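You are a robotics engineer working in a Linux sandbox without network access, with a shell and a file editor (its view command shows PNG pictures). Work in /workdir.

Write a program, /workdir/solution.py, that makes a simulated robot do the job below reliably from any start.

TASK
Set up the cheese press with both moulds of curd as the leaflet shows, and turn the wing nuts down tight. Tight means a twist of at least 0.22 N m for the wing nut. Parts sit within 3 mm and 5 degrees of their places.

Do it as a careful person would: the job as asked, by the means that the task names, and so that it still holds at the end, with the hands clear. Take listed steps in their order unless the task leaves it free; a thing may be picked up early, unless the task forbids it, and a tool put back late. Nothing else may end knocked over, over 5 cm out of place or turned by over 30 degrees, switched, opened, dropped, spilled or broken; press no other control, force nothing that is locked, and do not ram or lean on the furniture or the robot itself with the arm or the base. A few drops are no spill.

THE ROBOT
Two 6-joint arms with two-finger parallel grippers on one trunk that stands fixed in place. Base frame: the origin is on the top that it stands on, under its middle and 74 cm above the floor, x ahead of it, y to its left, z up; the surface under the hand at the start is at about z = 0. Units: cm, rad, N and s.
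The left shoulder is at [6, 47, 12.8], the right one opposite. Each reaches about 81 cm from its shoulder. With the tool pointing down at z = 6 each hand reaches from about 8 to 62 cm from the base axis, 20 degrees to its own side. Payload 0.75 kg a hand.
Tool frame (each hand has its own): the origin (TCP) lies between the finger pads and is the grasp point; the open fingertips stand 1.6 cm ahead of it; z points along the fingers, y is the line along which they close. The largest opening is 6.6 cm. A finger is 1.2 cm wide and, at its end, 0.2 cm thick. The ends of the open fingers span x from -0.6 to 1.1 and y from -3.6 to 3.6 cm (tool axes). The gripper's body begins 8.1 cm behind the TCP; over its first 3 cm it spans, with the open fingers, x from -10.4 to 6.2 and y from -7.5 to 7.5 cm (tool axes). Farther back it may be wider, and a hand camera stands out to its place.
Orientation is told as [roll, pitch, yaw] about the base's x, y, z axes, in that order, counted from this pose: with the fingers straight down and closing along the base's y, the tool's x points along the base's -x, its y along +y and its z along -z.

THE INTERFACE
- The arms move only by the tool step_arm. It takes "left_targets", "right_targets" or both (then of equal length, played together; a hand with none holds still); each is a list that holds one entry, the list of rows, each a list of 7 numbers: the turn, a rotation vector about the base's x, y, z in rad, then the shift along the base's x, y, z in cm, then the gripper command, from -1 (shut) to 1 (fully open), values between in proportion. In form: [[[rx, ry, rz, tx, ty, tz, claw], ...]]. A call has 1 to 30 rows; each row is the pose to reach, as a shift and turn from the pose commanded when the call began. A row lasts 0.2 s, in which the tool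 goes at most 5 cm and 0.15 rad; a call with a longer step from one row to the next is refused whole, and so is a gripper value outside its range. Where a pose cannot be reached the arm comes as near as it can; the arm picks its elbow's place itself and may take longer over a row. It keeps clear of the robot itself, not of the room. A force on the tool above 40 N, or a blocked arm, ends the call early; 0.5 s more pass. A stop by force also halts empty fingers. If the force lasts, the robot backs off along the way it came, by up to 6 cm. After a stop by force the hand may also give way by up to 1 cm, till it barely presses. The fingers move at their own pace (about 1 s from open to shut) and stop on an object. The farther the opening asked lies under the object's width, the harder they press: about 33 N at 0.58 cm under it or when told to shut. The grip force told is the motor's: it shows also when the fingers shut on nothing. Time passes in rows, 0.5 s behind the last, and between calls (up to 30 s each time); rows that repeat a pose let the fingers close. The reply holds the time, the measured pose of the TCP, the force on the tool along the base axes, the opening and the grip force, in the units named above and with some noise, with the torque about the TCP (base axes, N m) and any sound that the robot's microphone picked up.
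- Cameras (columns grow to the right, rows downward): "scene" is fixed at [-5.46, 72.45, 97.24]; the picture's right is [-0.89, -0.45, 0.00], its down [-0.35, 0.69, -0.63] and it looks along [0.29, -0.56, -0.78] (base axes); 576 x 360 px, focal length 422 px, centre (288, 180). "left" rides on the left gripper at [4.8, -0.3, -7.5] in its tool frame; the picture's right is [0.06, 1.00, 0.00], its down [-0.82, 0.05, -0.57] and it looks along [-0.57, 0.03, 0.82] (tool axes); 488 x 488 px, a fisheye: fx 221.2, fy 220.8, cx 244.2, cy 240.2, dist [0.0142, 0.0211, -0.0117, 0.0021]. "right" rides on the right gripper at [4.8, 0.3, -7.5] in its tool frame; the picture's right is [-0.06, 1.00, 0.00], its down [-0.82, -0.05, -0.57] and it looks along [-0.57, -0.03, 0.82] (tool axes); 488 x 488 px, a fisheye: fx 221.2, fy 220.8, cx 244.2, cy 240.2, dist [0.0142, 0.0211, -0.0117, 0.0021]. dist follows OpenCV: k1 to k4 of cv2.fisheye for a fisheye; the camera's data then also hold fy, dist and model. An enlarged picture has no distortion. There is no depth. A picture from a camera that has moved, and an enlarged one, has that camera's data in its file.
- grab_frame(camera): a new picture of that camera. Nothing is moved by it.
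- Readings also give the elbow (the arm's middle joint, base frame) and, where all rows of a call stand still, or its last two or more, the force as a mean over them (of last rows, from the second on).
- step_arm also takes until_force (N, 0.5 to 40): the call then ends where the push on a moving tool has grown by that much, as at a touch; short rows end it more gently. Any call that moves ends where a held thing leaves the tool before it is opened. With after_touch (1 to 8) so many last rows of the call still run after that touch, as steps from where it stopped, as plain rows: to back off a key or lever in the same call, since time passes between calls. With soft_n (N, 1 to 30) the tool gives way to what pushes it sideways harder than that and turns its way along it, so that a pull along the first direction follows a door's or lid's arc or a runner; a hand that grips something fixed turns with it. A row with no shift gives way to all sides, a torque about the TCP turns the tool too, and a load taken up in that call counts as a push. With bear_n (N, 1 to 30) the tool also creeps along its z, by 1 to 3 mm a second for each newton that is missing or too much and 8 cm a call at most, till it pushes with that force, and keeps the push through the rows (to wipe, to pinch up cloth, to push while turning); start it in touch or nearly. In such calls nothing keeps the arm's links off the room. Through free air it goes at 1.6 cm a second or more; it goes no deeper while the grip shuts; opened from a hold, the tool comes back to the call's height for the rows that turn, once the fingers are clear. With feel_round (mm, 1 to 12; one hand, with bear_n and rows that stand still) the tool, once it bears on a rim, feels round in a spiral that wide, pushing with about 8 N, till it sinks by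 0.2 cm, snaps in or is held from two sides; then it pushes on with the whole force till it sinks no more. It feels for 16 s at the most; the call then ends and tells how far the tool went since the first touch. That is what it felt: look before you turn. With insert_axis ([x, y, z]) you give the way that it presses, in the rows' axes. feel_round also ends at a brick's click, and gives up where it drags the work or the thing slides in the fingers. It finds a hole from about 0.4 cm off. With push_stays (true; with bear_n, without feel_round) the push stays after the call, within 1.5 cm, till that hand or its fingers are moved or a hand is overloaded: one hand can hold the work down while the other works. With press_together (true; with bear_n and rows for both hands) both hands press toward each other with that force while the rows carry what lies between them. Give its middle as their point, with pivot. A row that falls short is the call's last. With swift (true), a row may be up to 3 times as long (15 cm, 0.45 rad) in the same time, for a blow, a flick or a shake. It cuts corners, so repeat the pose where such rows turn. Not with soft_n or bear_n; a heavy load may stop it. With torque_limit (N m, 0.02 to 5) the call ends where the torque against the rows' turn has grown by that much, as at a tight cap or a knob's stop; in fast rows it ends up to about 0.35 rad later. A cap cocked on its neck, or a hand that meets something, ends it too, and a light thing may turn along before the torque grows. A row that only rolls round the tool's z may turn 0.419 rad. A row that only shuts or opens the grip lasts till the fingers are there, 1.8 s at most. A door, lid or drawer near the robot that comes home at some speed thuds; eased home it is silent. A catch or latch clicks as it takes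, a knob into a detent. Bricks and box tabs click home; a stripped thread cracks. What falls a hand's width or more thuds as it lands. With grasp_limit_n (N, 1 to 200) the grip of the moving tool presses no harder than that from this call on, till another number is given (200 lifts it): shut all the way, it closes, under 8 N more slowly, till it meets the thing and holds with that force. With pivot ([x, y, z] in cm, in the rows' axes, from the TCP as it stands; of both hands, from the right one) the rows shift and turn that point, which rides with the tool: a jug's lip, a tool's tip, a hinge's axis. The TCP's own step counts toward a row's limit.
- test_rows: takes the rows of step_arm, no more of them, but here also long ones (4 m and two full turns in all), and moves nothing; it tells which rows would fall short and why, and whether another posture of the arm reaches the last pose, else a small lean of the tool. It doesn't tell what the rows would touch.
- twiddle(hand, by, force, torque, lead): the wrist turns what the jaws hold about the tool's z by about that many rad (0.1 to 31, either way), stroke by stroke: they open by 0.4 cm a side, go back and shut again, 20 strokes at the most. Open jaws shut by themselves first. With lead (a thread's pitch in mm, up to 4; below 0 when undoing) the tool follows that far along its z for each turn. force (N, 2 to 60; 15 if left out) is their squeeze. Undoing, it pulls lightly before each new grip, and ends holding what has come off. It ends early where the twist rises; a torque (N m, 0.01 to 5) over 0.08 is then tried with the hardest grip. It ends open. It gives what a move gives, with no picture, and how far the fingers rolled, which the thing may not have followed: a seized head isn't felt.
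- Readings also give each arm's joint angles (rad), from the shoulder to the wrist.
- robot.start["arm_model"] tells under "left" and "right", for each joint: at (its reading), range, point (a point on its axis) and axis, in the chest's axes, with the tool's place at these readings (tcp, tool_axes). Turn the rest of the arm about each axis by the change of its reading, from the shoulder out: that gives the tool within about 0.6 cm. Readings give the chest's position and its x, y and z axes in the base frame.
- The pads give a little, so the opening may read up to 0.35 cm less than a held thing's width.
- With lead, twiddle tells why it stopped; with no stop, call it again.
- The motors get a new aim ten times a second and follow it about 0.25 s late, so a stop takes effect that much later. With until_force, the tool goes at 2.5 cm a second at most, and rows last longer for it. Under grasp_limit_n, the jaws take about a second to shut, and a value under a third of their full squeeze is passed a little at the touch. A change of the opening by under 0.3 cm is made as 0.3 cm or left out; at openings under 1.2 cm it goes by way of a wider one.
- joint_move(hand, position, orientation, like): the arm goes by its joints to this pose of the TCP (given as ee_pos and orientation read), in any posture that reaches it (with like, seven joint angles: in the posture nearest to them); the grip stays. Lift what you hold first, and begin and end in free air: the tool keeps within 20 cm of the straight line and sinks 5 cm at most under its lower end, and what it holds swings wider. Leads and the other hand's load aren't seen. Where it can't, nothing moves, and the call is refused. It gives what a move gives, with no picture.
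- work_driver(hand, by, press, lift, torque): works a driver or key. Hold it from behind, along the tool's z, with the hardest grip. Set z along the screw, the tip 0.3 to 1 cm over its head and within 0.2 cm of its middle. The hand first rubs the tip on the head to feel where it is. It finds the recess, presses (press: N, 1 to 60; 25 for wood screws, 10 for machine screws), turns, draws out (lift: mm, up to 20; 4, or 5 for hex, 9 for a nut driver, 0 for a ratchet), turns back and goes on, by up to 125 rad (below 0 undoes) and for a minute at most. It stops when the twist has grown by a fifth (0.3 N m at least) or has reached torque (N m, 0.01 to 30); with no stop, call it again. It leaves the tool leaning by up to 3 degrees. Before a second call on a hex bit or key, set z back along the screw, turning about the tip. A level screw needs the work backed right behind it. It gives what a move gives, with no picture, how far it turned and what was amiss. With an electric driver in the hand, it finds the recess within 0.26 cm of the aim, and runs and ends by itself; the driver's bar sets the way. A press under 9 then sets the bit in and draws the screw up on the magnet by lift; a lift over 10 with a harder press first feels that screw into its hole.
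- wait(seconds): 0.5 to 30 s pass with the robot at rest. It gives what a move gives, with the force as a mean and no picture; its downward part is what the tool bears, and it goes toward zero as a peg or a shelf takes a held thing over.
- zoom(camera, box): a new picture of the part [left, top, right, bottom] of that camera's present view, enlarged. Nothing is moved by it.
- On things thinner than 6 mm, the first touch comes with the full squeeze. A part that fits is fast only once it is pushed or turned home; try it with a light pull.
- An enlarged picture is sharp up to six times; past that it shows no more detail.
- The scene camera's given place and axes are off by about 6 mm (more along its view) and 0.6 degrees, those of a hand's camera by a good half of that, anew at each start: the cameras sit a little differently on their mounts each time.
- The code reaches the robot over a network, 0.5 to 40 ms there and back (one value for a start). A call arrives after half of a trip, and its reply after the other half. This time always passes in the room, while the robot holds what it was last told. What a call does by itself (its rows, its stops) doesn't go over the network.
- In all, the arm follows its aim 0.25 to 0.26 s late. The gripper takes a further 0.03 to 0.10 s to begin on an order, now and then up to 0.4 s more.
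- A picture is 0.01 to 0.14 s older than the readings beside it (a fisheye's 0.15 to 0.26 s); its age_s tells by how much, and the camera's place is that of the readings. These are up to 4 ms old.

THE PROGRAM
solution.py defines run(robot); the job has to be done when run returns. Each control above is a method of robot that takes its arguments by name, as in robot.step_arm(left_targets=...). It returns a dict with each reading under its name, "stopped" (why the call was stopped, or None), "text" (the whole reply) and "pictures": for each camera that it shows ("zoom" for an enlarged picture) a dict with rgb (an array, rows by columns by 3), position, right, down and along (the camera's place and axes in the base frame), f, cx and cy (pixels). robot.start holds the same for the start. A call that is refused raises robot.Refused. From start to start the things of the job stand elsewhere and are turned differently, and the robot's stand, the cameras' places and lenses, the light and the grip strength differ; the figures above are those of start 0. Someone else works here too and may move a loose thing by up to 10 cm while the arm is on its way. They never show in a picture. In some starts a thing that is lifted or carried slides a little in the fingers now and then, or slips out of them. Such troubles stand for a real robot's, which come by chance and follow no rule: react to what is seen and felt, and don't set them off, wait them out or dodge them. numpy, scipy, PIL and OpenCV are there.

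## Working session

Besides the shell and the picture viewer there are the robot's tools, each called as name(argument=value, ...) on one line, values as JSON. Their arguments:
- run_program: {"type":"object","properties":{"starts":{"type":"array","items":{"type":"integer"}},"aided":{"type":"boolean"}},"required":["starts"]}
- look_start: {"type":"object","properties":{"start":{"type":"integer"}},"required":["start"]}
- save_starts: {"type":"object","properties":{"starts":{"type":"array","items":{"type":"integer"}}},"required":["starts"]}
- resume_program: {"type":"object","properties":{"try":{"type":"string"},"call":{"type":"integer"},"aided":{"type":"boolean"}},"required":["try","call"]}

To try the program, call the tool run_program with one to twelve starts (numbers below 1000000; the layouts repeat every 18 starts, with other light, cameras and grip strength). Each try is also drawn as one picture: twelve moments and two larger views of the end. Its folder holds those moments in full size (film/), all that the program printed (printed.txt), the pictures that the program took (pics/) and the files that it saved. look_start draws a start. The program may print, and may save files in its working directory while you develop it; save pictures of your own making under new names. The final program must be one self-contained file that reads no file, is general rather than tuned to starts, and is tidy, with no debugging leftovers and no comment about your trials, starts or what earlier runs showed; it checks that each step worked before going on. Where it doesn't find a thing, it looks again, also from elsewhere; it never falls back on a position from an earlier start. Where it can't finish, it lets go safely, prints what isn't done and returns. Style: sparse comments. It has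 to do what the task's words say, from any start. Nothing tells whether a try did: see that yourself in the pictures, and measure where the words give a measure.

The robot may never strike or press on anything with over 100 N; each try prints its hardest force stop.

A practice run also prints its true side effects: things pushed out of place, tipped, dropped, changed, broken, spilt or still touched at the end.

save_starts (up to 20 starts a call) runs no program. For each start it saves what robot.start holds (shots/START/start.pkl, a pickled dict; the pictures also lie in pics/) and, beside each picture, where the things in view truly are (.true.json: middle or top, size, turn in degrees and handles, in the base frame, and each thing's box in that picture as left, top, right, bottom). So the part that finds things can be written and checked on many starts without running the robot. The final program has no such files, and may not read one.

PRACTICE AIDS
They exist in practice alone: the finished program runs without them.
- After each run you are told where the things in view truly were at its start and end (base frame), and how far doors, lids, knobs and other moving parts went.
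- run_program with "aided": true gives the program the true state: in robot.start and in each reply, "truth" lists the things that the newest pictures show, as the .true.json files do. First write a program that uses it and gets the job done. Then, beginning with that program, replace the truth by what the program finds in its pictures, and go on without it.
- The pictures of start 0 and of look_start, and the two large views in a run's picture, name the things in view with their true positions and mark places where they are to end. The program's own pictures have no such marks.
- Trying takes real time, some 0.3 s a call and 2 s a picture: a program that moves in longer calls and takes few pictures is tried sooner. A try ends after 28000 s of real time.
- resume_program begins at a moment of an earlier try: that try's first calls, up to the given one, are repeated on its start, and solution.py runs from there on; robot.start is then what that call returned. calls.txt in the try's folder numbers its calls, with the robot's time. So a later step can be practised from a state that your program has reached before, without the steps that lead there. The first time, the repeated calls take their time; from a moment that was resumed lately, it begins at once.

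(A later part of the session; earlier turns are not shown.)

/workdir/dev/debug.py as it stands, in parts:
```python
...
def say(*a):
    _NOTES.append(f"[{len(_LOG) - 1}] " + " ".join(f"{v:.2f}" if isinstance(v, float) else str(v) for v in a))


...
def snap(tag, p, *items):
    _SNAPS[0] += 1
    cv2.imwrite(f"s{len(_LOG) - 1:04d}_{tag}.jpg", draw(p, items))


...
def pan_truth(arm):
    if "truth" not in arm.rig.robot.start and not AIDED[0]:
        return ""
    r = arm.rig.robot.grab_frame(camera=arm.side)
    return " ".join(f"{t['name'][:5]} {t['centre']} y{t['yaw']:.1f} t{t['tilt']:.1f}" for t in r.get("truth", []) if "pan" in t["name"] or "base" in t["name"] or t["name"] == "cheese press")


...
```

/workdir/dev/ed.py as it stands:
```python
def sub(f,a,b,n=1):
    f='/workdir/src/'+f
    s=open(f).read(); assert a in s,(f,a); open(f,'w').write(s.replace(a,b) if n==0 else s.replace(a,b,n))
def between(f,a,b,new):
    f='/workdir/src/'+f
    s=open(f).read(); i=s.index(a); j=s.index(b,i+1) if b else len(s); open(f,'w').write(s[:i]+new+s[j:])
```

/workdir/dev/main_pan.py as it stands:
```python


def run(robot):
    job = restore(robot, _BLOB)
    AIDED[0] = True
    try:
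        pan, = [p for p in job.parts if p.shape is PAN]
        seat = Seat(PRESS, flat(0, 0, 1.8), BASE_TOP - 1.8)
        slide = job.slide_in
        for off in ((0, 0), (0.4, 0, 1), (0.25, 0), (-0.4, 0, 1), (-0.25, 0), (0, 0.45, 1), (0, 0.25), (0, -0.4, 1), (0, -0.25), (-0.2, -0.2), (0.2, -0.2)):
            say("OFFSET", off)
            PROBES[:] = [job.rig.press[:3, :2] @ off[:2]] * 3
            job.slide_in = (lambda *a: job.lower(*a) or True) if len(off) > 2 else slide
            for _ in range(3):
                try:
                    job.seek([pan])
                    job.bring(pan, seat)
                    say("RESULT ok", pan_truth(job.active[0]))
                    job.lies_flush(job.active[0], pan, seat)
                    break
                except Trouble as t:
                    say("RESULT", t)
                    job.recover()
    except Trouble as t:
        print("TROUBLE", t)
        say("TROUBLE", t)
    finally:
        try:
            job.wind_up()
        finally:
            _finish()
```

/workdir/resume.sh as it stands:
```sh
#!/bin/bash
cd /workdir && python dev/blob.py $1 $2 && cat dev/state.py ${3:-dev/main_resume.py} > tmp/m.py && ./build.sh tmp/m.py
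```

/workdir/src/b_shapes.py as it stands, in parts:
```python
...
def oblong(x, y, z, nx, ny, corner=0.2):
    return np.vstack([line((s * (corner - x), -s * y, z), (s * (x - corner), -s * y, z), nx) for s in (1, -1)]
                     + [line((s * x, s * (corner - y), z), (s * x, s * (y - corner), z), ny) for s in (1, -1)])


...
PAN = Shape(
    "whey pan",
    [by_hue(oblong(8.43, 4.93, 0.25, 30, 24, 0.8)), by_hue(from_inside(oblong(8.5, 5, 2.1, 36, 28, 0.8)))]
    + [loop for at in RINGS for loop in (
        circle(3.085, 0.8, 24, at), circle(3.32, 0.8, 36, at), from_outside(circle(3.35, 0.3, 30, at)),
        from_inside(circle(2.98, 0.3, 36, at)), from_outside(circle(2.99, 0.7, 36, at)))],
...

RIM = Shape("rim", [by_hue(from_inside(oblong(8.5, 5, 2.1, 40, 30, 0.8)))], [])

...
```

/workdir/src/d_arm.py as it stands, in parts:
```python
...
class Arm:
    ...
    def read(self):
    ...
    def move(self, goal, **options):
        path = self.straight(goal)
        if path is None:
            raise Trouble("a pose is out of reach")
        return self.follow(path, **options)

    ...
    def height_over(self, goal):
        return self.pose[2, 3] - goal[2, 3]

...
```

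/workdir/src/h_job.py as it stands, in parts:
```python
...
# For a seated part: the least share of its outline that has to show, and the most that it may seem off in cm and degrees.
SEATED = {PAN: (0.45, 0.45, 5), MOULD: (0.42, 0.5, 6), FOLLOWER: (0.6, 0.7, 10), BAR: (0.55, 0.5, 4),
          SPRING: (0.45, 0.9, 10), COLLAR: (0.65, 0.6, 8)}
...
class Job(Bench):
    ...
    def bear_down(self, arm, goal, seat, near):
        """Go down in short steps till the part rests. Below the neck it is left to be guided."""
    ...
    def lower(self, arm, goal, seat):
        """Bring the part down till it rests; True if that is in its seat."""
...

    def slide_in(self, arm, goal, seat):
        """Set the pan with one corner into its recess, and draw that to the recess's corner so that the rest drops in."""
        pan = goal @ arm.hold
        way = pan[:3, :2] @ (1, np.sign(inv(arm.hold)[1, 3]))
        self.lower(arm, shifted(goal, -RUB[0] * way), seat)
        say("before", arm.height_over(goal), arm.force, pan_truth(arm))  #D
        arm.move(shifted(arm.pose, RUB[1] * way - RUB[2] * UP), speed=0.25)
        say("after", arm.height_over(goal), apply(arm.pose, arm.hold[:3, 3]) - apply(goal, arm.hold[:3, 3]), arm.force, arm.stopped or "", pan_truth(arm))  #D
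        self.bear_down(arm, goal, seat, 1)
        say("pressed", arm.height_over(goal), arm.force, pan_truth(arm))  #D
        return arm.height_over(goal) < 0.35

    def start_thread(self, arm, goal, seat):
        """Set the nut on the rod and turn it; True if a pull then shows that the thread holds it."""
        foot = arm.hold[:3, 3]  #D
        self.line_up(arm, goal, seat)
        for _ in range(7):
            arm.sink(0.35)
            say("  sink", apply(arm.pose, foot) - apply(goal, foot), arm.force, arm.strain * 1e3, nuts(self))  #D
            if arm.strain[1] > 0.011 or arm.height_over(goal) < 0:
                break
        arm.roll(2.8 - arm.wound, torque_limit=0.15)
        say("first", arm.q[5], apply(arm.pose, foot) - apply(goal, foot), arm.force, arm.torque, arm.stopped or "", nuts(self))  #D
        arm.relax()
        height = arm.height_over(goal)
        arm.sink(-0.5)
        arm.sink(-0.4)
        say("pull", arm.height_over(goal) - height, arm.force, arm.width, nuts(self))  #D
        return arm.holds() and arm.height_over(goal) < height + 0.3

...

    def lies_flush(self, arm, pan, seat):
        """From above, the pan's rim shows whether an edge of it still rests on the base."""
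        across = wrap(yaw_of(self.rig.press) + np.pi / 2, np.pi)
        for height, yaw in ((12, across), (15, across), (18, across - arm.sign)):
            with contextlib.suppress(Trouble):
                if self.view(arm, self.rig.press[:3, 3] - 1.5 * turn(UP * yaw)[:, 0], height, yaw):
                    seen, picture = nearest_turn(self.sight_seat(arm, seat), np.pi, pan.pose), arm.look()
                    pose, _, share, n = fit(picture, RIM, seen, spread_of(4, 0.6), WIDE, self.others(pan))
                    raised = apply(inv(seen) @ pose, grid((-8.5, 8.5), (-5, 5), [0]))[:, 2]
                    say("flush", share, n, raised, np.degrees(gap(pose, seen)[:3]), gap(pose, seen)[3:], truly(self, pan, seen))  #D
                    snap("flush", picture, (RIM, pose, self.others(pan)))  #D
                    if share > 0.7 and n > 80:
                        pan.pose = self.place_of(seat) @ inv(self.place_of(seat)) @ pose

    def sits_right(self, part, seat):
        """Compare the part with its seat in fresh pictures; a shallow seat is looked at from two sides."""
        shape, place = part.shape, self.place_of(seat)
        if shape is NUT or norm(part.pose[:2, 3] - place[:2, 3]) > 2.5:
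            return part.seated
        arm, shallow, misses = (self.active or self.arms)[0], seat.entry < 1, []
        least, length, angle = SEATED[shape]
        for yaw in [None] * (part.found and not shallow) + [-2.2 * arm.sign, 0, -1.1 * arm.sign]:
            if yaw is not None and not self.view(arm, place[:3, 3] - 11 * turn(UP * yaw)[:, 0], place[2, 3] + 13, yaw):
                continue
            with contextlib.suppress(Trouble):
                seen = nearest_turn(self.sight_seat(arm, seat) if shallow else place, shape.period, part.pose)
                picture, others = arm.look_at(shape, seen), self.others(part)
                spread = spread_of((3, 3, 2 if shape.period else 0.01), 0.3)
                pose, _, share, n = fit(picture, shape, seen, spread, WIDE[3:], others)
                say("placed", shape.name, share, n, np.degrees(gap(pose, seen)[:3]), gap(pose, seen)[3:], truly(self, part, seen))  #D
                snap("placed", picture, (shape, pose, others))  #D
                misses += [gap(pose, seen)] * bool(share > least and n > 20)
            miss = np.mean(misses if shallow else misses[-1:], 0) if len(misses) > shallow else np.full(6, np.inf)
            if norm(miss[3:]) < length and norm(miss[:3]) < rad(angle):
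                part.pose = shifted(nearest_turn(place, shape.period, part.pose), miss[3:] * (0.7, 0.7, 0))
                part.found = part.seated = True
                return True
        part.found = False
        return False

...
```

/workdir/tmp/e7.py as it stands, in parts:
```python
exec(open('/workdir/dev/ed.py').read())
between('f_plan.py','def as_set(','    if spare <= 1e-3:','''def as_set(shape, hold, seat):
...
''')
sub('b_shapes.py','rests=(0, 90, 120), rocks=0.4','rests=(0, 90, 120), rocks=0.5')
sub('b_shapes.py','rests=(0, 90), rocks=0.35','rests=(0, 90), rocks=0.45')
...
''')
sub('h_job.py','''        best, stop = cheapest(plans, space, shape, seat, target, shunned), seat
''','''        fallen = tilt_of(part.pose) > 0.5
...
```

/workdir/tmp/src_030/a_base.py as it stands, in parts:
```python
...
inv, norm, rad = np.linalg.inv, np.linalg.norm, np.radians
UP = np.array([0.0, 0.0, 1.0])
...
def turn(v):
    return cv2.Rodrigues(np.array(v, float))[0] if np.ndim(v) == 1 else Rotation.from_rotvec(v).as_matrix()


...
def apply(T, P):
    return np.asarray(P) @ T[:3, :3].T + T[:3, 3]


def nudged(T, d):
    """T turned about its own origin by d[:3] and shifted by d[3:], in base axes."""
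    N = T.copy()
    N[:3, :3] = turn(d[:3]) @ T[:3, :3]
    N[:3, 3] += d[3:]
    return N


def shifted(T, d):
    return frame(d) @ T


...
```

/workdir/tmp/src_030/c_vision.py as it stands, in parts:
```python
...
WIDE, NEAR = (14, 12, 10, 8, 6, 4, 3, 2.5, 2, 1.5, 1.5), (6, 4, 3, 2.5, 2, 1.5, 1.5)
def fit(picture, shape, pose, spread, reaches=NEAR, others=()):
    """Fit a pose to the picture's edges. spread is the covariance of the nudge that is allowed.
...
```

```bash
cd /workdir && python - <<'EOF'
exec(open('/workdir/dev/ed.py').read())
between('h_job.py', '    def lies_flush(', '    def sits_right', '')
sub('b_shapes.py', 'oblong(8.5, 5, 2.1, 40, 30, 0.8)', 'oblong(8.5, 5, 2.25, 40, 30, 0.8)')
sub('h_job.py', 'SEATED = {PAN: (0.45, 0.45, 5),', 'SEATED = {PAN: (0.7, 0.42, 1.1),')
sub('h_job.py', '''        least, length, angle = SEATED[shape]
''', '''        (least, length, angle), (model, aside) = SEATED[shape], (RIM, 1.5) if shape is PAN else (shape, 11)
''')
sub('h_job.py', 'place[:3, 3] - 11 * turn(UP * yaw)[:, 0]', 'place[:3, 3] - aside * turn(UP * yaw)[:, 0]')
sub('h_job.py', 'fit(picture, shape, seen, spread, WIDE[3:], others)\n                say("placed"', 'fit(picture, model, seen, spread, WIDE[3:], others)\n                say("placed"')
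sub('h_job.py', 'snap("placed", picture, (shape, pose, others))', 'snap("placed", picture, (model, pose, others))')
sub('h_job.py', 'norm(miss[:3]) < rad(angle)', 'norm(miss[:2]) < rad(angle)')
EOF
python - <<'EOF'
f='/workdir/dev/main_pan.py'; s=open(f).read()
s=s.replace('job.lies_flush(job.active[0], pan, seat)','say("SITS", job.sits_right(pan, seat))')
open(f,'w').write(s)
EOF
./resume.sh 030_start165 65 dev/main_pan.py
```

```text
2089 solution.py
```

resume_program(try="030_start165", call=65, aided=true)

```text
start 165: the program ran to its end; ended at 777 s after 538 calls; force stops 0; side effects: none; picture: runs/034_start165/film.png
truly, at the start (base frame, cm): whey pan middle [12.7, 18.2, 1.2], turned -124.0 degrees; press bar middle [36.9, -30.2, 1.0], turned -118.0 degrees; cheese mould middle [34.8, 18.0, 2.6], turned -89.0 degrees; follower middle [26.0, 32.6, 2.0], turned -93.0 degrees; press spring middle [18.6, -24.4, 1.5], turned -95.0 degrees; spring collar middle [19.1, -28.9, 0.5], turned -81.0 degrees; cheese mould middle [26.7, 22.1, 2.6], turned -107.0 degrees; follower middle [34.7, 31.5, 2.0], turned -54.0 degrees; press spring middle [23.5, -22.1, 1.5], turned -70.0 degrees; spring collar middle [23.7, -29.6, 0.5], turned -83.0 degrees; wing nut middle [4.9, -32.8, 1.3], turned -60.0 degrees; wing nut middle [20.6, -41.7, 1.3], turned -66.0 degrees; leaflet middle [54.8, 31.1, 13.3], turned -94.0 degrees; water jug middle [63.0, -50.0, 10.5], turned -75.0 degrees
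truly, at the end (base frame, cm): whey pan middle [25.8, 0.1, 3.4], turned 90.0 degrees; press bar middle [36.9, -30.2, 1.0], turned -118.0 degrees; cheese mould middle [34.8, 18.0, 2.6], turned -89.0 degrees; follower middle [26.0, 32.6, 2.0], turned -93.0 degrees; press spring middle [18.6, -24.4, 1.5], turned -95.0 degrees; spring collar middle [19.1, -28.9, 0.5], turned -81.0 degrees; cheese mould middle [26.7, 22.1, 2.6], turned -107.0 degrees; follower middle [34.7, 31.5, 2.0], turned -54.0 degrees; press spring middle [23.5, -22.1, 1.5], turned -70.0 degrees; spring collar middle [23.7, -29.6, 0.5], turned -83.0 degrees; wing nut middle [4.9, -32.8, 1.3], turned -60.0 degrees; wing nut middle [20.6, -41.7, 1.3], turned -66.0 degrees; leaflet middle [54.8, 31.1, 13.3], turned -94.0 degrees
Not in place: 1 x bar, 2 x follower, 2 x mould, 2 x spring, 2 x collar, 2 x wing nut
```

```bash
cd /workdir && grep -v -E "settle|hold whey|  down|entry|take |lead|plan " runs/034_start165/notes.txt | cut -c1-170
```

```text
[0] OFFSET (0, 0)
[5] confirm whey pan [12.54 18.55  1.22] 56.43 0.80 0.80 true [12.7, 18.2, 1.2] y-124 t0
[19] seat press 1.00 38 [ 0.15 -0.03  0.15]
[28] before 0.43 [-2.2  0.8  9.8] whey  [25.4, -0.7, 3.7] y-90.0 t3.0
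[30] after 0.07 [-0.03  0.29  0.08] [  5.7 -12.1   0.1]  whey  [24.9, 0.1, 3.1] y-90.0 t1.0
[33] pressed -0.10 [ 4.3 -4.8 11. ] whey  [24.9, 0.1, 3.0] y-90.0 t0.0
[37] RESULT ok whey  [24.9, 0.1, 3.0] y-90.0 t0.0
[41] seat press 0.99 99 [0.02 0.01 0.03]
[42] placed whey pan 1.00 137 [-0.08 -0.2  -0.  ] [-0.07  0.08  0.06] true [24.9, 0.1, 3.0] y-90 t0
[45] seat press 0.90 189 [0.04 0.06 0.11]
[46] placed whey pan 1.00 140 [-0.06 -0.28 -0.14] [-0.06  0.1   0.03] true [24.9, 0.1, 3.0] y-90 t0
[46] SITS True
[46] OFFSET (0.4, 0, 1)
[53] sized whey pan [24.45  0.16  3.19] 89.97 0.16 0.79 0.08 0.94 true [24.9, 0.1, 3.0] y-90 t0
[64] seat press 0.95 41 [0.06 0.04 0.18]
[77] RESULT ok whey  [25.1, 0.4, 3.4] y-90.0 t2.0
[81] seat press 1.00 97 [-0.03 -0.06 -0.03]
[82] placed whey pan 0.99 134 [ 2.32 -0.42  0.11] [0.09 0.48 0.41] true [25.1, 0.4, 3.4] y-90 t2
[85] seat press 0.87 182 [-0.01 -0.04  0.03]
[86] placed whey pan 0.99 140 [ 2.27 -0.25  0.01] [0.11 0.48 0.39] true [25.1, 0.4, 3.4] y-90 t2
[89] seat press 0.90 124 [-0.03  0.    0.01]
[90] placed whey pan 0.99 131 [ 2.33 -0.16  0.01] [0.09 0.46 0.41] true [25.1, 0.4, 3.4] y-90 t2
[90] SITS False
[90] OFFSET (0.25, 0)
[93] sized whey pan [24.67  0.53  3.56] 90.13 2.13 0.76 0.08 0.89 true [25.1, 0.4, 3.4] y-90 t2
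[97] sized whey pan [24.55  0.48  3.6 ] 90.10 2.10 0.74 0.08 0.92 true [25.1, 0.4, 3.4] y-90 t2
[111] seat press 0.98 41 [ 0.01 -0.02  0.15]
[125] before -0.02 [-0.1  0.5 12.8] whey  [25.4, -0.1, 3.4] y-90.0 t4.0
[127] after -0.06 [ 0.32 -0.24  0.05] [  0.  -14.6  13.7]  whey  [25.3, 0.1, 3.4] y-90.0 t4.0
[129] pressed -0.07 [  0.9 -11.7  20.4] whey  [25.3, 0.1, 3.4] y-90.0 t4.0
[133] RESULT ok whey  [25.3, 0.1, 3.4] y-90.0 t4.0
[137] seat press 0.95 104 [-0.05 -0.07  0.  ]
[138] placed whey pan 0.98 138 [-0.08 -4.37 -0.32] [0.39 0.08 0.4 ] true [25.3, 0.1, 3.4] y-90 t4
[141] seat press 0.86 202 [-0.01 -0.01  0.02]
[142] placed whey pan 0.84 140 [ 0.72 -4.34 -0.48] [0.35 0.04 0.43] true [25.3, 0.1, 3.4] y-90 t4
[145] seat press 0.83 156 [-0.06 -0.04  0.03]
[146] placed whey pan 0.99 134 [-0.   -4.36 -0.38] [0.4  0.06 0.45] true [25.3, 0.1, 3.4] y-90 t4
[146] SITS False
[146] OFFSET (-0.4, 0, 1)
[149] sized whey pan [24.89  0.22  3.63] 89.82 4.42 0.66 0.08 0.71 true [25.3, 0.1, 3.4] y-90 t4
[150] sized whey pan [24.88  0.22  3.63] 89.80 4.47 0.65 0.08 0.70 true [25.3, 0.1, 3.4] y-90 t4
[153] sized whey pan [24.85  0.2   3.57] 89.67 3.51 0.77 0.08 0.90 true [25.3, 0.1, 3.4] y-90 t4
[159] sized whey pan [24.97  0.17  3.57] 89.87 3.60 0.76 0.08 0.86 true [25.3, 0.1, 3.4] y-90 t4
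[174] seat press 1.00 36 [ 0.14 -0.01  0.14]
[189] RESULT ok whey  [24.9, -0.4, 3.4] y89.0 t2.0
[193] seat press 0.99 99 [0.04 0.02 0.03]
[194] placed whey pan 1.00 134 [-2.53 -0.68 -1.24] [-0.05 -0.45  0.43] true [24.9, -0.4, 3.4] y89 t2
[197] seat press 0.92 189 [0.05 0.05 0.12]
[198] placed whey pan 1.00 136 [-2.38 -0.25 -1.34] [-0.06 -0.45  0.37] true [24.9, -0.4, 3.4] y89 t2
[201] seat press 0.95 128 [ 0.05 -0.01  0.1 ]
[202] placed whey pan 1.00 130 [-2.52 -0.39 -1.17] [-0.04 -0.44  0.41] true [24.9, -0.4, 3.4] y89 t2
[202] SITS False
[202] OFFSET (-0.25, 0)
[205] sized whey pan [24.54 -0.24  3.66] 88.91 2.29 0.79 0.08 0.92 true [24.9, -0.4, 3.4] y89 t2
[209] sized whey pan [24.63 -0.15  3.55] 89.44 2.37 0.79 0.08 0.93 true [24.9, -0.4, 3.4] y89 t2
[222] seat press 1.00 39 [ 0.14 -0.05  0.16]
[229] before 0.28 [-0.1 -1.3 11.1] whey  [25.3, -0.7, 3.7] y90.0 t5.0
[231] after -0.08 [-0.01  0.57 -0.03] [  6.9 -12.1   0.7]  whey  [24.9, 0.1, 3.1] y90.0 t0.0
[233] pressed -0.10 [ 4.8 -7.4 11.9] whey  [24.9, 0.1, 3.0] y90.0 t0.0
[237] RESULT ok whey  [24.9, 0.1, 3.0] y90.0 t0.0
[241] seat press 0.99 99 [0.04 0.01 0.04]
[242] placed whey pan 1.00 140 [-0.11 -0.34 -0.01] [-0.06  0.07  0.06] true [24.9, 0.1, 3.0] y90 t0
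[245] seat press 0.89 191 [0.06 0.05 0.11]
[246] placed whey pan 1.00 140 [-0.1  -0.55 -0.13] [-0.06  0.12  0.08] true [24.9, 0.1, 3.0] y90 t0
[246] SITS True
[246] OFFSET (0, 0.45, 1)
[253] sized whey pan [24.46  0.13  3.16] 89.95 0.24 0.80 0.08 0.94 true [24.9, 0.1, 3.0] y90 t0
[266] seat press 1.00 25 [-0.01 -0.02  0.27]
[277] RESULT ok whey  [24.6, 0.1, 3.4] y90.0 t4.0
[281] seat press 1.00 114 [-0.03 -0.08 -0.01]
[282] placed whey pan 1.00 139 [-0.48  3.83  0.08] [-0.47  0.07  0.46] true [24.6, 0.1, 3.4] y90 t4
[285] seat press 0.88 182 [-0.02 -0.01  0.01]
[286] placed whey pan 1.00 140 [-0.08  3.78  0.02] [-0.48  0.05  0.4 ] true [24.6, 0.1, 3.4] y90 t4
[289] seat press 0.87 136 [-0.01  0.06  0.08]
[290] placed whey pan 0.99 132 [-0.08  3.96  0.04] [-0.51 -0.02  0.37] true [24.6, 0.1, 3.4] y90 t4
[290] SITS False
[290] OFFSET (0, 0.25)
[293] sized whey pan [24.19  0.17  3.56] 90.24 4.48 0.78 0.08 0.90 true [24.6, 0.1, 3.4] y90 t4
[297] sized whey pan [24.13  0.07  3.53] 90.28 3.39 0.76 0.08 0.92 true [24.6, 0.1, 3.4] y90 t4
[311] seat press 1.00 38 [0.07 0.04 0.18]
[318] before 0.28 [-0.7 -1.9  8.5] whey  [25.2, -0.3, 3.7] y90.0 t5.0
[320] after -0.16 [ 0.07  0.02 -0.13] [ -1.3 -13.3  10. ]  whey  [24.9, 0.1, 3.0] y90.0 t0.0
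[322] pressed -0.16 [ 2.4 -8.1 16. ] whey  [24.9, 0.1, 3.0] y90.0 t0.0
[326] RESULT ok whey  [24.9, 0.1, 3.0] y90.0 t0.0
[330] seat press 0.97 102 [-0.05 -0.08  0.01]
[331] placed whey pan 1.00 137 [-0.19 -0.41  0.05] [-0.09  0.1   0.06] true [24.9, 0.1, 3.0] y90 t0
[334] seat press 0.86 173 [-0.02 -0.01  0.01]
[335] placed whey pan 1.00 140 [-0.07 -0.28 -0.06] [-0.07  0.1   0.07] true [24.9, 0.1, 3.0] y90 t0
[335] SITS True
[335] OFFSET (0, -0.4, 1)
[339] sized whey pan [24.45  0.14  3.17] 89.98 0.60 0.79 0.08 0.93 true [24.9, 0.1, 3.0] y90 t0
[352] seat press 0.97 40 [0.03 0.01 0.2 ]
[367] RESULT ok whey  [25.3, -0.1, 3.4] y90.0 t4.0
[371] seat press 0.95 105 [-0.03 -0.07 -0.01]
[372] placed whey pan 1.00 139 [-0.1  -4.32  0.4 ] [ 0.41 -0.08  0.42] true [25.3, -0.1, 3.4] y90 t4
[375] seat press 0.88 199 [-0.04 -0.07  0.03]
[376] placed whey pan 0.87 134 [ 0.69 -4.37  0.21] [ 0.38 -0.04  0.45] true [25.3, -0.1, 3.4] y90 t4
[379] seat press 0.87 152 [-0.03 -0.02  0.02]
[380] placed whey pan 1.00 134 [-0.57 -4.    0.27] [ 0.39 -0.04  0.46] true [25.3, -0.1, 3.4] y90 t4
[380] SITS False
[380] OFFSET (0, -0.25)
[383] sized whey pan [24.87  0.1   3.68] 90.38 4.56 0.78 0.08 0.91 true [25.3, -0.1, 3.4] y90 t4
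[390] sized whey pan [25.04  0.15  3.49] 90.66 4.80 0.79 0.08 0.94 true [25.3, -0.1, 3.4] y90 t4
[404] seat press 1.00 40 [ 0.12 -0.02  0.14]
[414] before 0.45 [-1.9  1.7  9.7] whey  [25.6, -0.8, 3.7] y90.0 t4.0
[416] after 0.06 [-0.24  0.28  0.1 ] [ 4.1 -8.6  0.7]  whey  [24.9, 0.1, 3.1] y90.0 t1.0
[419] pressed -0.05 [ 2.4  0.5 14.1] whey  [24.9, 0.1, 3.0] y90.0 t0.0
[423] RESULT ok whey  [24.9, 0.1, 3.0] y90.0 t0.0
[427] seat press 0.99 105 [0.05 0.02 0.04]
[428] placed whey pan 1.00 140 [-0.06 -0.15 -0.  ] [-0.07  0.08  0.06] true [24.9, 0.1, 3.0] y90 t0
[431] seat press 0.90 189 [0.06 0.05 0.11]
[432] placed whey pan 1.00 140 [-0.07 -0.65 -0.11] [-0.05  0.1   0.07] true [24.9, 0.1, 3.0] y90 t0
[432] SITS True
[432] OFFSET (-0.2, -0.2)
[439] sized whey pan [24.47  0.1   3.19] 90.11 0.50 0.79 0.08 0.93 true [24.9, 0.1, 3.0] y90 t0
[452] seat press 1.00 40 [0.01 0.   0.13]
[460] before 0.32 [-0.1 -1.1 14. ] whey  [25.5, -0.5, 3.7] y90.0 t5.0
[462] after -0.13 [-0.08  0.28 -0.12] [ -0.5 -11.3   7.7]  whey  [25.2, 0.1, 3.4] y90.0 t4.0
[464] pressed -0.13 [ 0.2 -9.3 13.6] whey  [25.2, 0.1, 3.4] y90.0 t4.0
[469] RESULT ok whey  [25.2, 0.0, 3.4] y90.0 t4.0
[473] seat press 0.99 103 [-0.01 -0.06  0.01]
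[474] placed whey pan 1.00 137 [-0.08 -4.3  -0.25] [0.24 0.05 0.41] true [25.2, 0.0, 3.4] y90 t4
[477] seat press 0.91 194 [-0.02 -0.02  0.04]
[478] placed whey pan 1.00 140 [ 0.09 -4.37 -0.27] [0.26 0.03 0.4 ] true [25.2, 0.0, 3.4] y90 t4
[481] seat press 0.85 142 [-0.03 -0.    0.01]
[482] placed whey pan 1.00 134 [-0.06 -4.1  -0.32] [0.25 0.03 0.39] true [25.2, 0.0, 3.4] y90 t4
[482] SITS False
[482] OFFSET (0.2, -0.2)
[485] sized whey pan [24.76  0.18  3.6 ] 89.92 3.47 0.77 0.08 0.89 true [25.2, 0.0, 3.4] y90 t4
[489] sized whey pan [24.68  0.06  3.5 ] 89.93 4.34 0.78 0.08 0.94 true [25.2, 0.0, 3.4] y90 t4
[504] seat press 1.00 42 [-0.03  0.01  0.12]
[516] before -0.03 [-0.9 -1.1 13.5] whey  [25.8, 0.1, 3.4] y90.0 t4.0
[518] after -0.29 [ 0.58  0.   -0.25] [ -1.6 -17.7  14.8]  whey  [25.8, 0.1, 3.4] y90.0 t4.0
[520] pressed -0.29 [  0.1 -13.8  17.2] whey  [25.8, 0.1, 3.4] y90.0 t4.0
[524] RESULT ok whey  [25.8, 0.1, 3.4] y90.0 t4.0
[528] seat press 0.86 139 [-0.01 -0.06 -0.  ]
[529] placed whey pan 0.67 136 [ 5.75 -6.04  0.64] [ 0.11 -0.07  0.27] true [25.8, 0.1, 3.4] y90 t4
[532] seat press 0.87 214 [ 0.02 -0.03  0.02]
[533] placed whey pan 0.66 140 [ 0.03 -4.36 -0.33] [-0.22  0.09  0.36] true [25.8, 0.1, 3.4] y90 t4
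[536] seat press 0.84 157 [-0.04 -0.   -0.02]
[537] placed whey pan 0.54 134 [-4.56  0.42 -2.06] [-0.18  0.04  0.16] true [25.8, 0.1, 3.4] y90 t4
[537] SITS False
```

```bash
cd /workdir && python - <<'EOF'
exec(open('/workdir/dev/ed.py').read())
between('h_job.py', '    def slide_in(self', '    def start_thread', '''    def slide_in(self, arm, goal, seat):
        """Set the pan with one corner into its recess, and draw that to the recess's corner so that the rest drops in."""
        along, across = ((goal @ arm.hold)[:3, :2] * (1, np.sign(inv(arm.hold)[1, 3]))).T
        self.lower(arm, shifted(goal, -0.35 * (along + across)), seat)
        say("before", arm.side, arm.height_over(goal), arm.force, pan_truth(arm))  #D
        for way in (1.7 * across, 1.1 * along - 0.2 * UP):
            arm.move(shifted(arm.pose, way), speed=0.25)
            say("after", arm.height_over(goal), apply(arm.pose, arm.hold[:3, 3]) - apply(goal, arm.hold[:3, 3]), arm.force, arm.stopped or "", pan_truth(arm))  #D
        self.bear_down(arm, goal, seat, 1)
        say("pressed", arm.height_over(goal), arm.force, pan_truth(arm))  #D
        return arm.height_over(goal) < 0.35

''')
f='/workdir/dev/main_pan.py'; s=open(f).read()
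import re
s=re.sub(r'for off in .*:\n', 'for off in ((0, 0), (0.2, 0), (-0.2, 0), (0, 0.2), (0, -0.2), (0.2, 0.2), (-0.2, -0.2), (0.2, -0.2), (-0.2, 0.2)):\n', s)
s=s.replace('say("SITS", job.sits_right(pan, seat))','say("SITS", job.sits_right(pan, seat)); pan.pose = nudged(pan.pose, np.r_[0.02, 0, 0, 0, 0, 0])')
open(f,'w').write(s)
EOF
./resume.sh 030_start156 73 dev/main_pan.py
```

```text
2089 solution.py
```

resume_program(try="030_start156", call=73, aided=true)

```text
start 156: the program ran to its end; ended at 531 s after 404 calls; force stops 0; side effects: none; picture: runs/035_start156/film.png
truly, at the start (base frame, cm): whey pan middle [18.3, 20.4, 1.2], turned -122.0 degrees; press bar middle [40.9, -29.3, 1.0], turned -94.0 degrees; cheese mould middle [35.4, 21.3, 2.6], turned -68.0 degrees; follower middle [36.7, 39.9, 2.0], turned -98.0 degrees; press spring middle [11.8, -14.0, 1.5], turned -70.0 degrees; spring collar middle [11.5, -20.3, 0.5], turned -72.0 degrees; cheese mould middle [36.2, 31.6, 2.6], turned -99.0 degrees; follower middle [20.7, 39.6, 2.0], turned -60.0 degrees; press spring middle [23.4, -22.9, 1.5], turned -63.0 degrees; spring collar middle [22.7, -27.6, 0.5], turned -81.0 degrees; wing nut middle [10.1, -32.8, 1.3], turned -100.0 degrees; wing nut middle [24.7, -37.2, 1.3], turned -56.0 degrees; leaflet middle [56.7, 19.7, 13.3], turned -91.0 degrees; water jug middle [68.0, -50.0, 10.5], turned -75.0 degrees
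truly, at the end (base frame, cm): whey pan middle [28.8, 0.4, 3.7], turned -91.0 degrees; press bar middle [40.9, -29.3, 1.0], turned -94.0 degrees; cheese mould middle [35.4, 21.3, 2.6], turned -68.0 degrees; follower middle [36.7, 39.9, 2.0], turned -98.0 degrees; press spring middle [11.8, -14.0, 1.5], turned -70.0 degrees; spring collar middle [11.5, -20.3, 0.5], turned -72.0 degrees; cheese mould middle [36.2, 31.6, 2.6], turned -99.0 degrees; follower middle [20.7, 39.6, 2.0], turned -60.0 degrees; press spring middle [23.4, -22.9, 1.5], turned -63.0 degrees; spring collar middle [22.7, -27.6, 0.5], turned -81.0 degrees; wing nut middle [10.1, -32.8, 1.3], turned -100.0 degrees; wing nut middle [24.7, -37.2, 1.3], turned -56.0 degrees
Not in place: 1 x bar, 2 x follower, 2 x mould, 2 x spring, 2 x collar, 2 x wing nut
```

```bash
cd /workdir && grep -v -E "settle|hold whey|  down|entry|take |lead|plan |seat press|sized|placed" runs/035_start156/notes.txt | cut -c1-170
```

```text
[0] OFFSET (0, 0)
[3] confirm whey pan [18.75 20.67  1.28] 58.15 0.85 0.85 true [18.3, 20.4, 1.2] y-122 t0
[28] before left 0.50 [-0.7  1.7  8.3] whey  [30.6, -0.7, 3.7] y-90.0 t2.0
[30] after 0.35 [-0.13 -0.29  0.43] [ 5.3 -5.4 -0.9]  whey  [29.9, -0.5, 3.5] y-90.0 t2.0
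[32] after 0.33 [-0.15  0.27  0.44] [  6.  -10.7   0. ]  whey  [29.9, 0.1, 3.5] y-90.0 t3.0
[36] pressed -0.07 [ 3.6 -6.4 13. ] whey  [29.9, 0.1, 3.1] y-90.0 t1.0
[40] RESULT ok whey  [29.9, 0.1, 3.0] y-90.0 t0.0
[49] SITS True
[49] OFFSET (0.2, 0)
[76] before right 0.14 [-1.1 -3.  12.1] whey  [30.4, -0.1, 3.4] y-90.0 t4.0
[78] after 0.11 [-0.09 -0.4   0.18] [6.7 6.1 1.6]  whey  [29.9, -0.1, 3.0] y-90.0 t0.0
[80] after 0.09 [-0.1  -0.23  0.11] [ -2.4 -16.8  11.8]  whey  [29.9, 0.1, 3.0] y-90.0 t0.0
[82] pressed 0.09 [ -0.8 -12.8  16.4] whey  [29.9, 0.1, 3.0] y-90.0 t0.0
[86] RESULT ok whey  [30.0, 0.0, 3.0] y-90.0 t0.0
[95] SITS True
[95] OFFSET (-0.2, 0)
[121] before right 0.35 [ 0.8  1.7 13.3] whey  [30.3, -0.4, 3.7] y-90.0 t5.0
[123] after 0.31 [-0.16 -0.65  0.38] [7.1 6.  4.9]  whey  [29.9, -0.7, 3.5] y-91.0 t3.0
[125] after -0.11 [-0.12  0.07 -0.06] [ 2.8 -7.6  5.8]  whey  [29.9, 0.1, 3.1] y-90.0 t1.0
[127] pressed -0.11 [ 2.5 -4.8 11.9] whey  [29.9, 0.1, 3.1] y-90.0 t1.0
[131] RESULT ok whey  [29.9, 0.0, 3.0] y-90.0 t0.0
[140] SITS True
[140] OFFSET (0, 0.2)
[168] before right 0.41 [-1.5 -0.4  8.6] whey  [30.2, -0.3, 3.7] y-90.0 t3.0
[170] after 0.29 [-0.01 -0.71  0.36] [6.9 4.  0.7]  whey  [29.9, -0.6, 3.5] y-91.0 t3.0
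[172] after -0.11 [ 0.04 -0.13 -0.05] [ 1.8 -9.1  4.5]  whey  [29.9, 0.1, 3.1] y-90.0 t1.0
[174] pressed -0.11 [ 1.5 -4.9 11.7] whey  [29.9, 0.1, 3.1] y-90.0 t1.0
[178] RESULT ok whey  [29.9, 0.1, 3.0] y-90.0 t0.0
[187] SITS True
[187] OFFSET (0, -0.2)
[211] before right 0.56 [-0.9 -1.7  9.1] whey  [30.6, -0.3, 3.7] y-90.0 t3.0
[213] after 0.40 [-0.36 -0.59  0.44] [5.1 4.9 0.7]  whey  [29.9, -0.5, 3.4] y-91.0 t2.0
[215] after -0.02 [-0.3  -0.09 -0.01] [ -0.9 -12.6   4.1]  whey  [29.9, 0.1, 3.0] y-90.0 t0.0
[217] pressed -0.02 [ 0.7 -6.7 11.6] whey  [29.9, 0.1, 3.0] y-90.0 t0.0
[221] RESULT ok whey  [29.9, 0.1, 3.0] y-90.0 t0.0
[230] SITS True
[230] OFFSET (0.2, 0.2)
[254] before right 0.40 [-1.7 -2.1  9.9] whey  [30.1, -0.3, 3.4] y-90.0 t2.0
[256] after 0.39 [ 0.06 -0.92  0.46] [6.3 4.5 1.6]  whey  [29.9, -0.7, 3.4] y-91.0 t3.0
[258] after -0.00 [ 0.1  -0.24  0.05] [ 2.  -9.   5.5]  whey  [29.9, 0.1, 3.1] y-90.0 t1.0
[260] pressed 0.00 [ 4.  -2.8 13.5] whey  [29.9, 0.1, 3.1] y-90.0 t1.0
[264] RESULT ok whey  [29.9, 0.1, 3.0] y-90.0 t0.0
[273] SITS True
[273] OFFSET (-0.2, -0.2)
[296] before right 0.42 [-2.7 -2.7 13.9] whey  [30.6, -0.4, 3.7] y-91.0 t5.0
[298] after 0.37 [-0.34 -0.4   0.45] [5.5 5.  4.4]  whey  [29.9, -0.5, 3.4] y-90.0 t3.0
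[300] after -0.02 [-0.32  0.2   0.02] [ 0.2 -8.5  7. ]  whey  [29.9, 0.1, 3.0] y-90.0 t0.0
[302] pressed -0.03 [ 1.1 -4.6 14.4] whey  [29.9, 0.1, 3.0] y-90.0 t0.0
[306] RESULT ok whey  [29.9, 0.1, 3.0] y-90.0 t0.0
[315] SITS True
[315] OFFSET (0.2, -0.2)
[339] before right 0.12 [-1.1 -2.1 12.7] whey  [30.6, -0.1, 3.4] y-90.0 t4.0
[341] after 0.05 [-0.34 -0.43  0.07] [4.7 5.7 2.6]  whey  [29.9, -0.1, 3.0] y-90.0 t0.0
[343] after 0.04 [-0.34 -0.28  0.05] [ -3.9 -18.2  12.6]  whey  [29.9, 0.1, 3.0] y-90.0 t0.0
[345] pressed 0.04 [ -2.1 -13.3  17.5] whey  [29.9, 0.1, 3.0] y-90.0 t0.0
[349] RESULT ok whey  [29.9, 0.1, 3.0] y-90.0 t0.0
[358] SITS True
[358] OFFSET (-0.2, 0.2)
[380] before right 0.50 [-0.6 -0.4  8.2] whey  [30.2, -0.5, 3.7] y-90.0 t1.0
[382] after 0.26 [-0.12 -0.85  0.3 ] [4.2 3.9 0.9]  whey  [29.8, -0.9, 3.5] y-92.0 t2.0
[384] after 0.17 [-1.11  0.53  0.17] [-0.8 -4.7  3.1]  whey  [28.8, 0.4, 3.7] y-91.0 t0.0
[386] pressed 0.16 [ 2.  -1.3 13.4] whey  [28.8, 0.4, 3.7] y-91.0 t0.0
[390] RESULT ok whey  [28.8, 0.4, 3.7] y-91.0 t0.0
[403] SITS False
```

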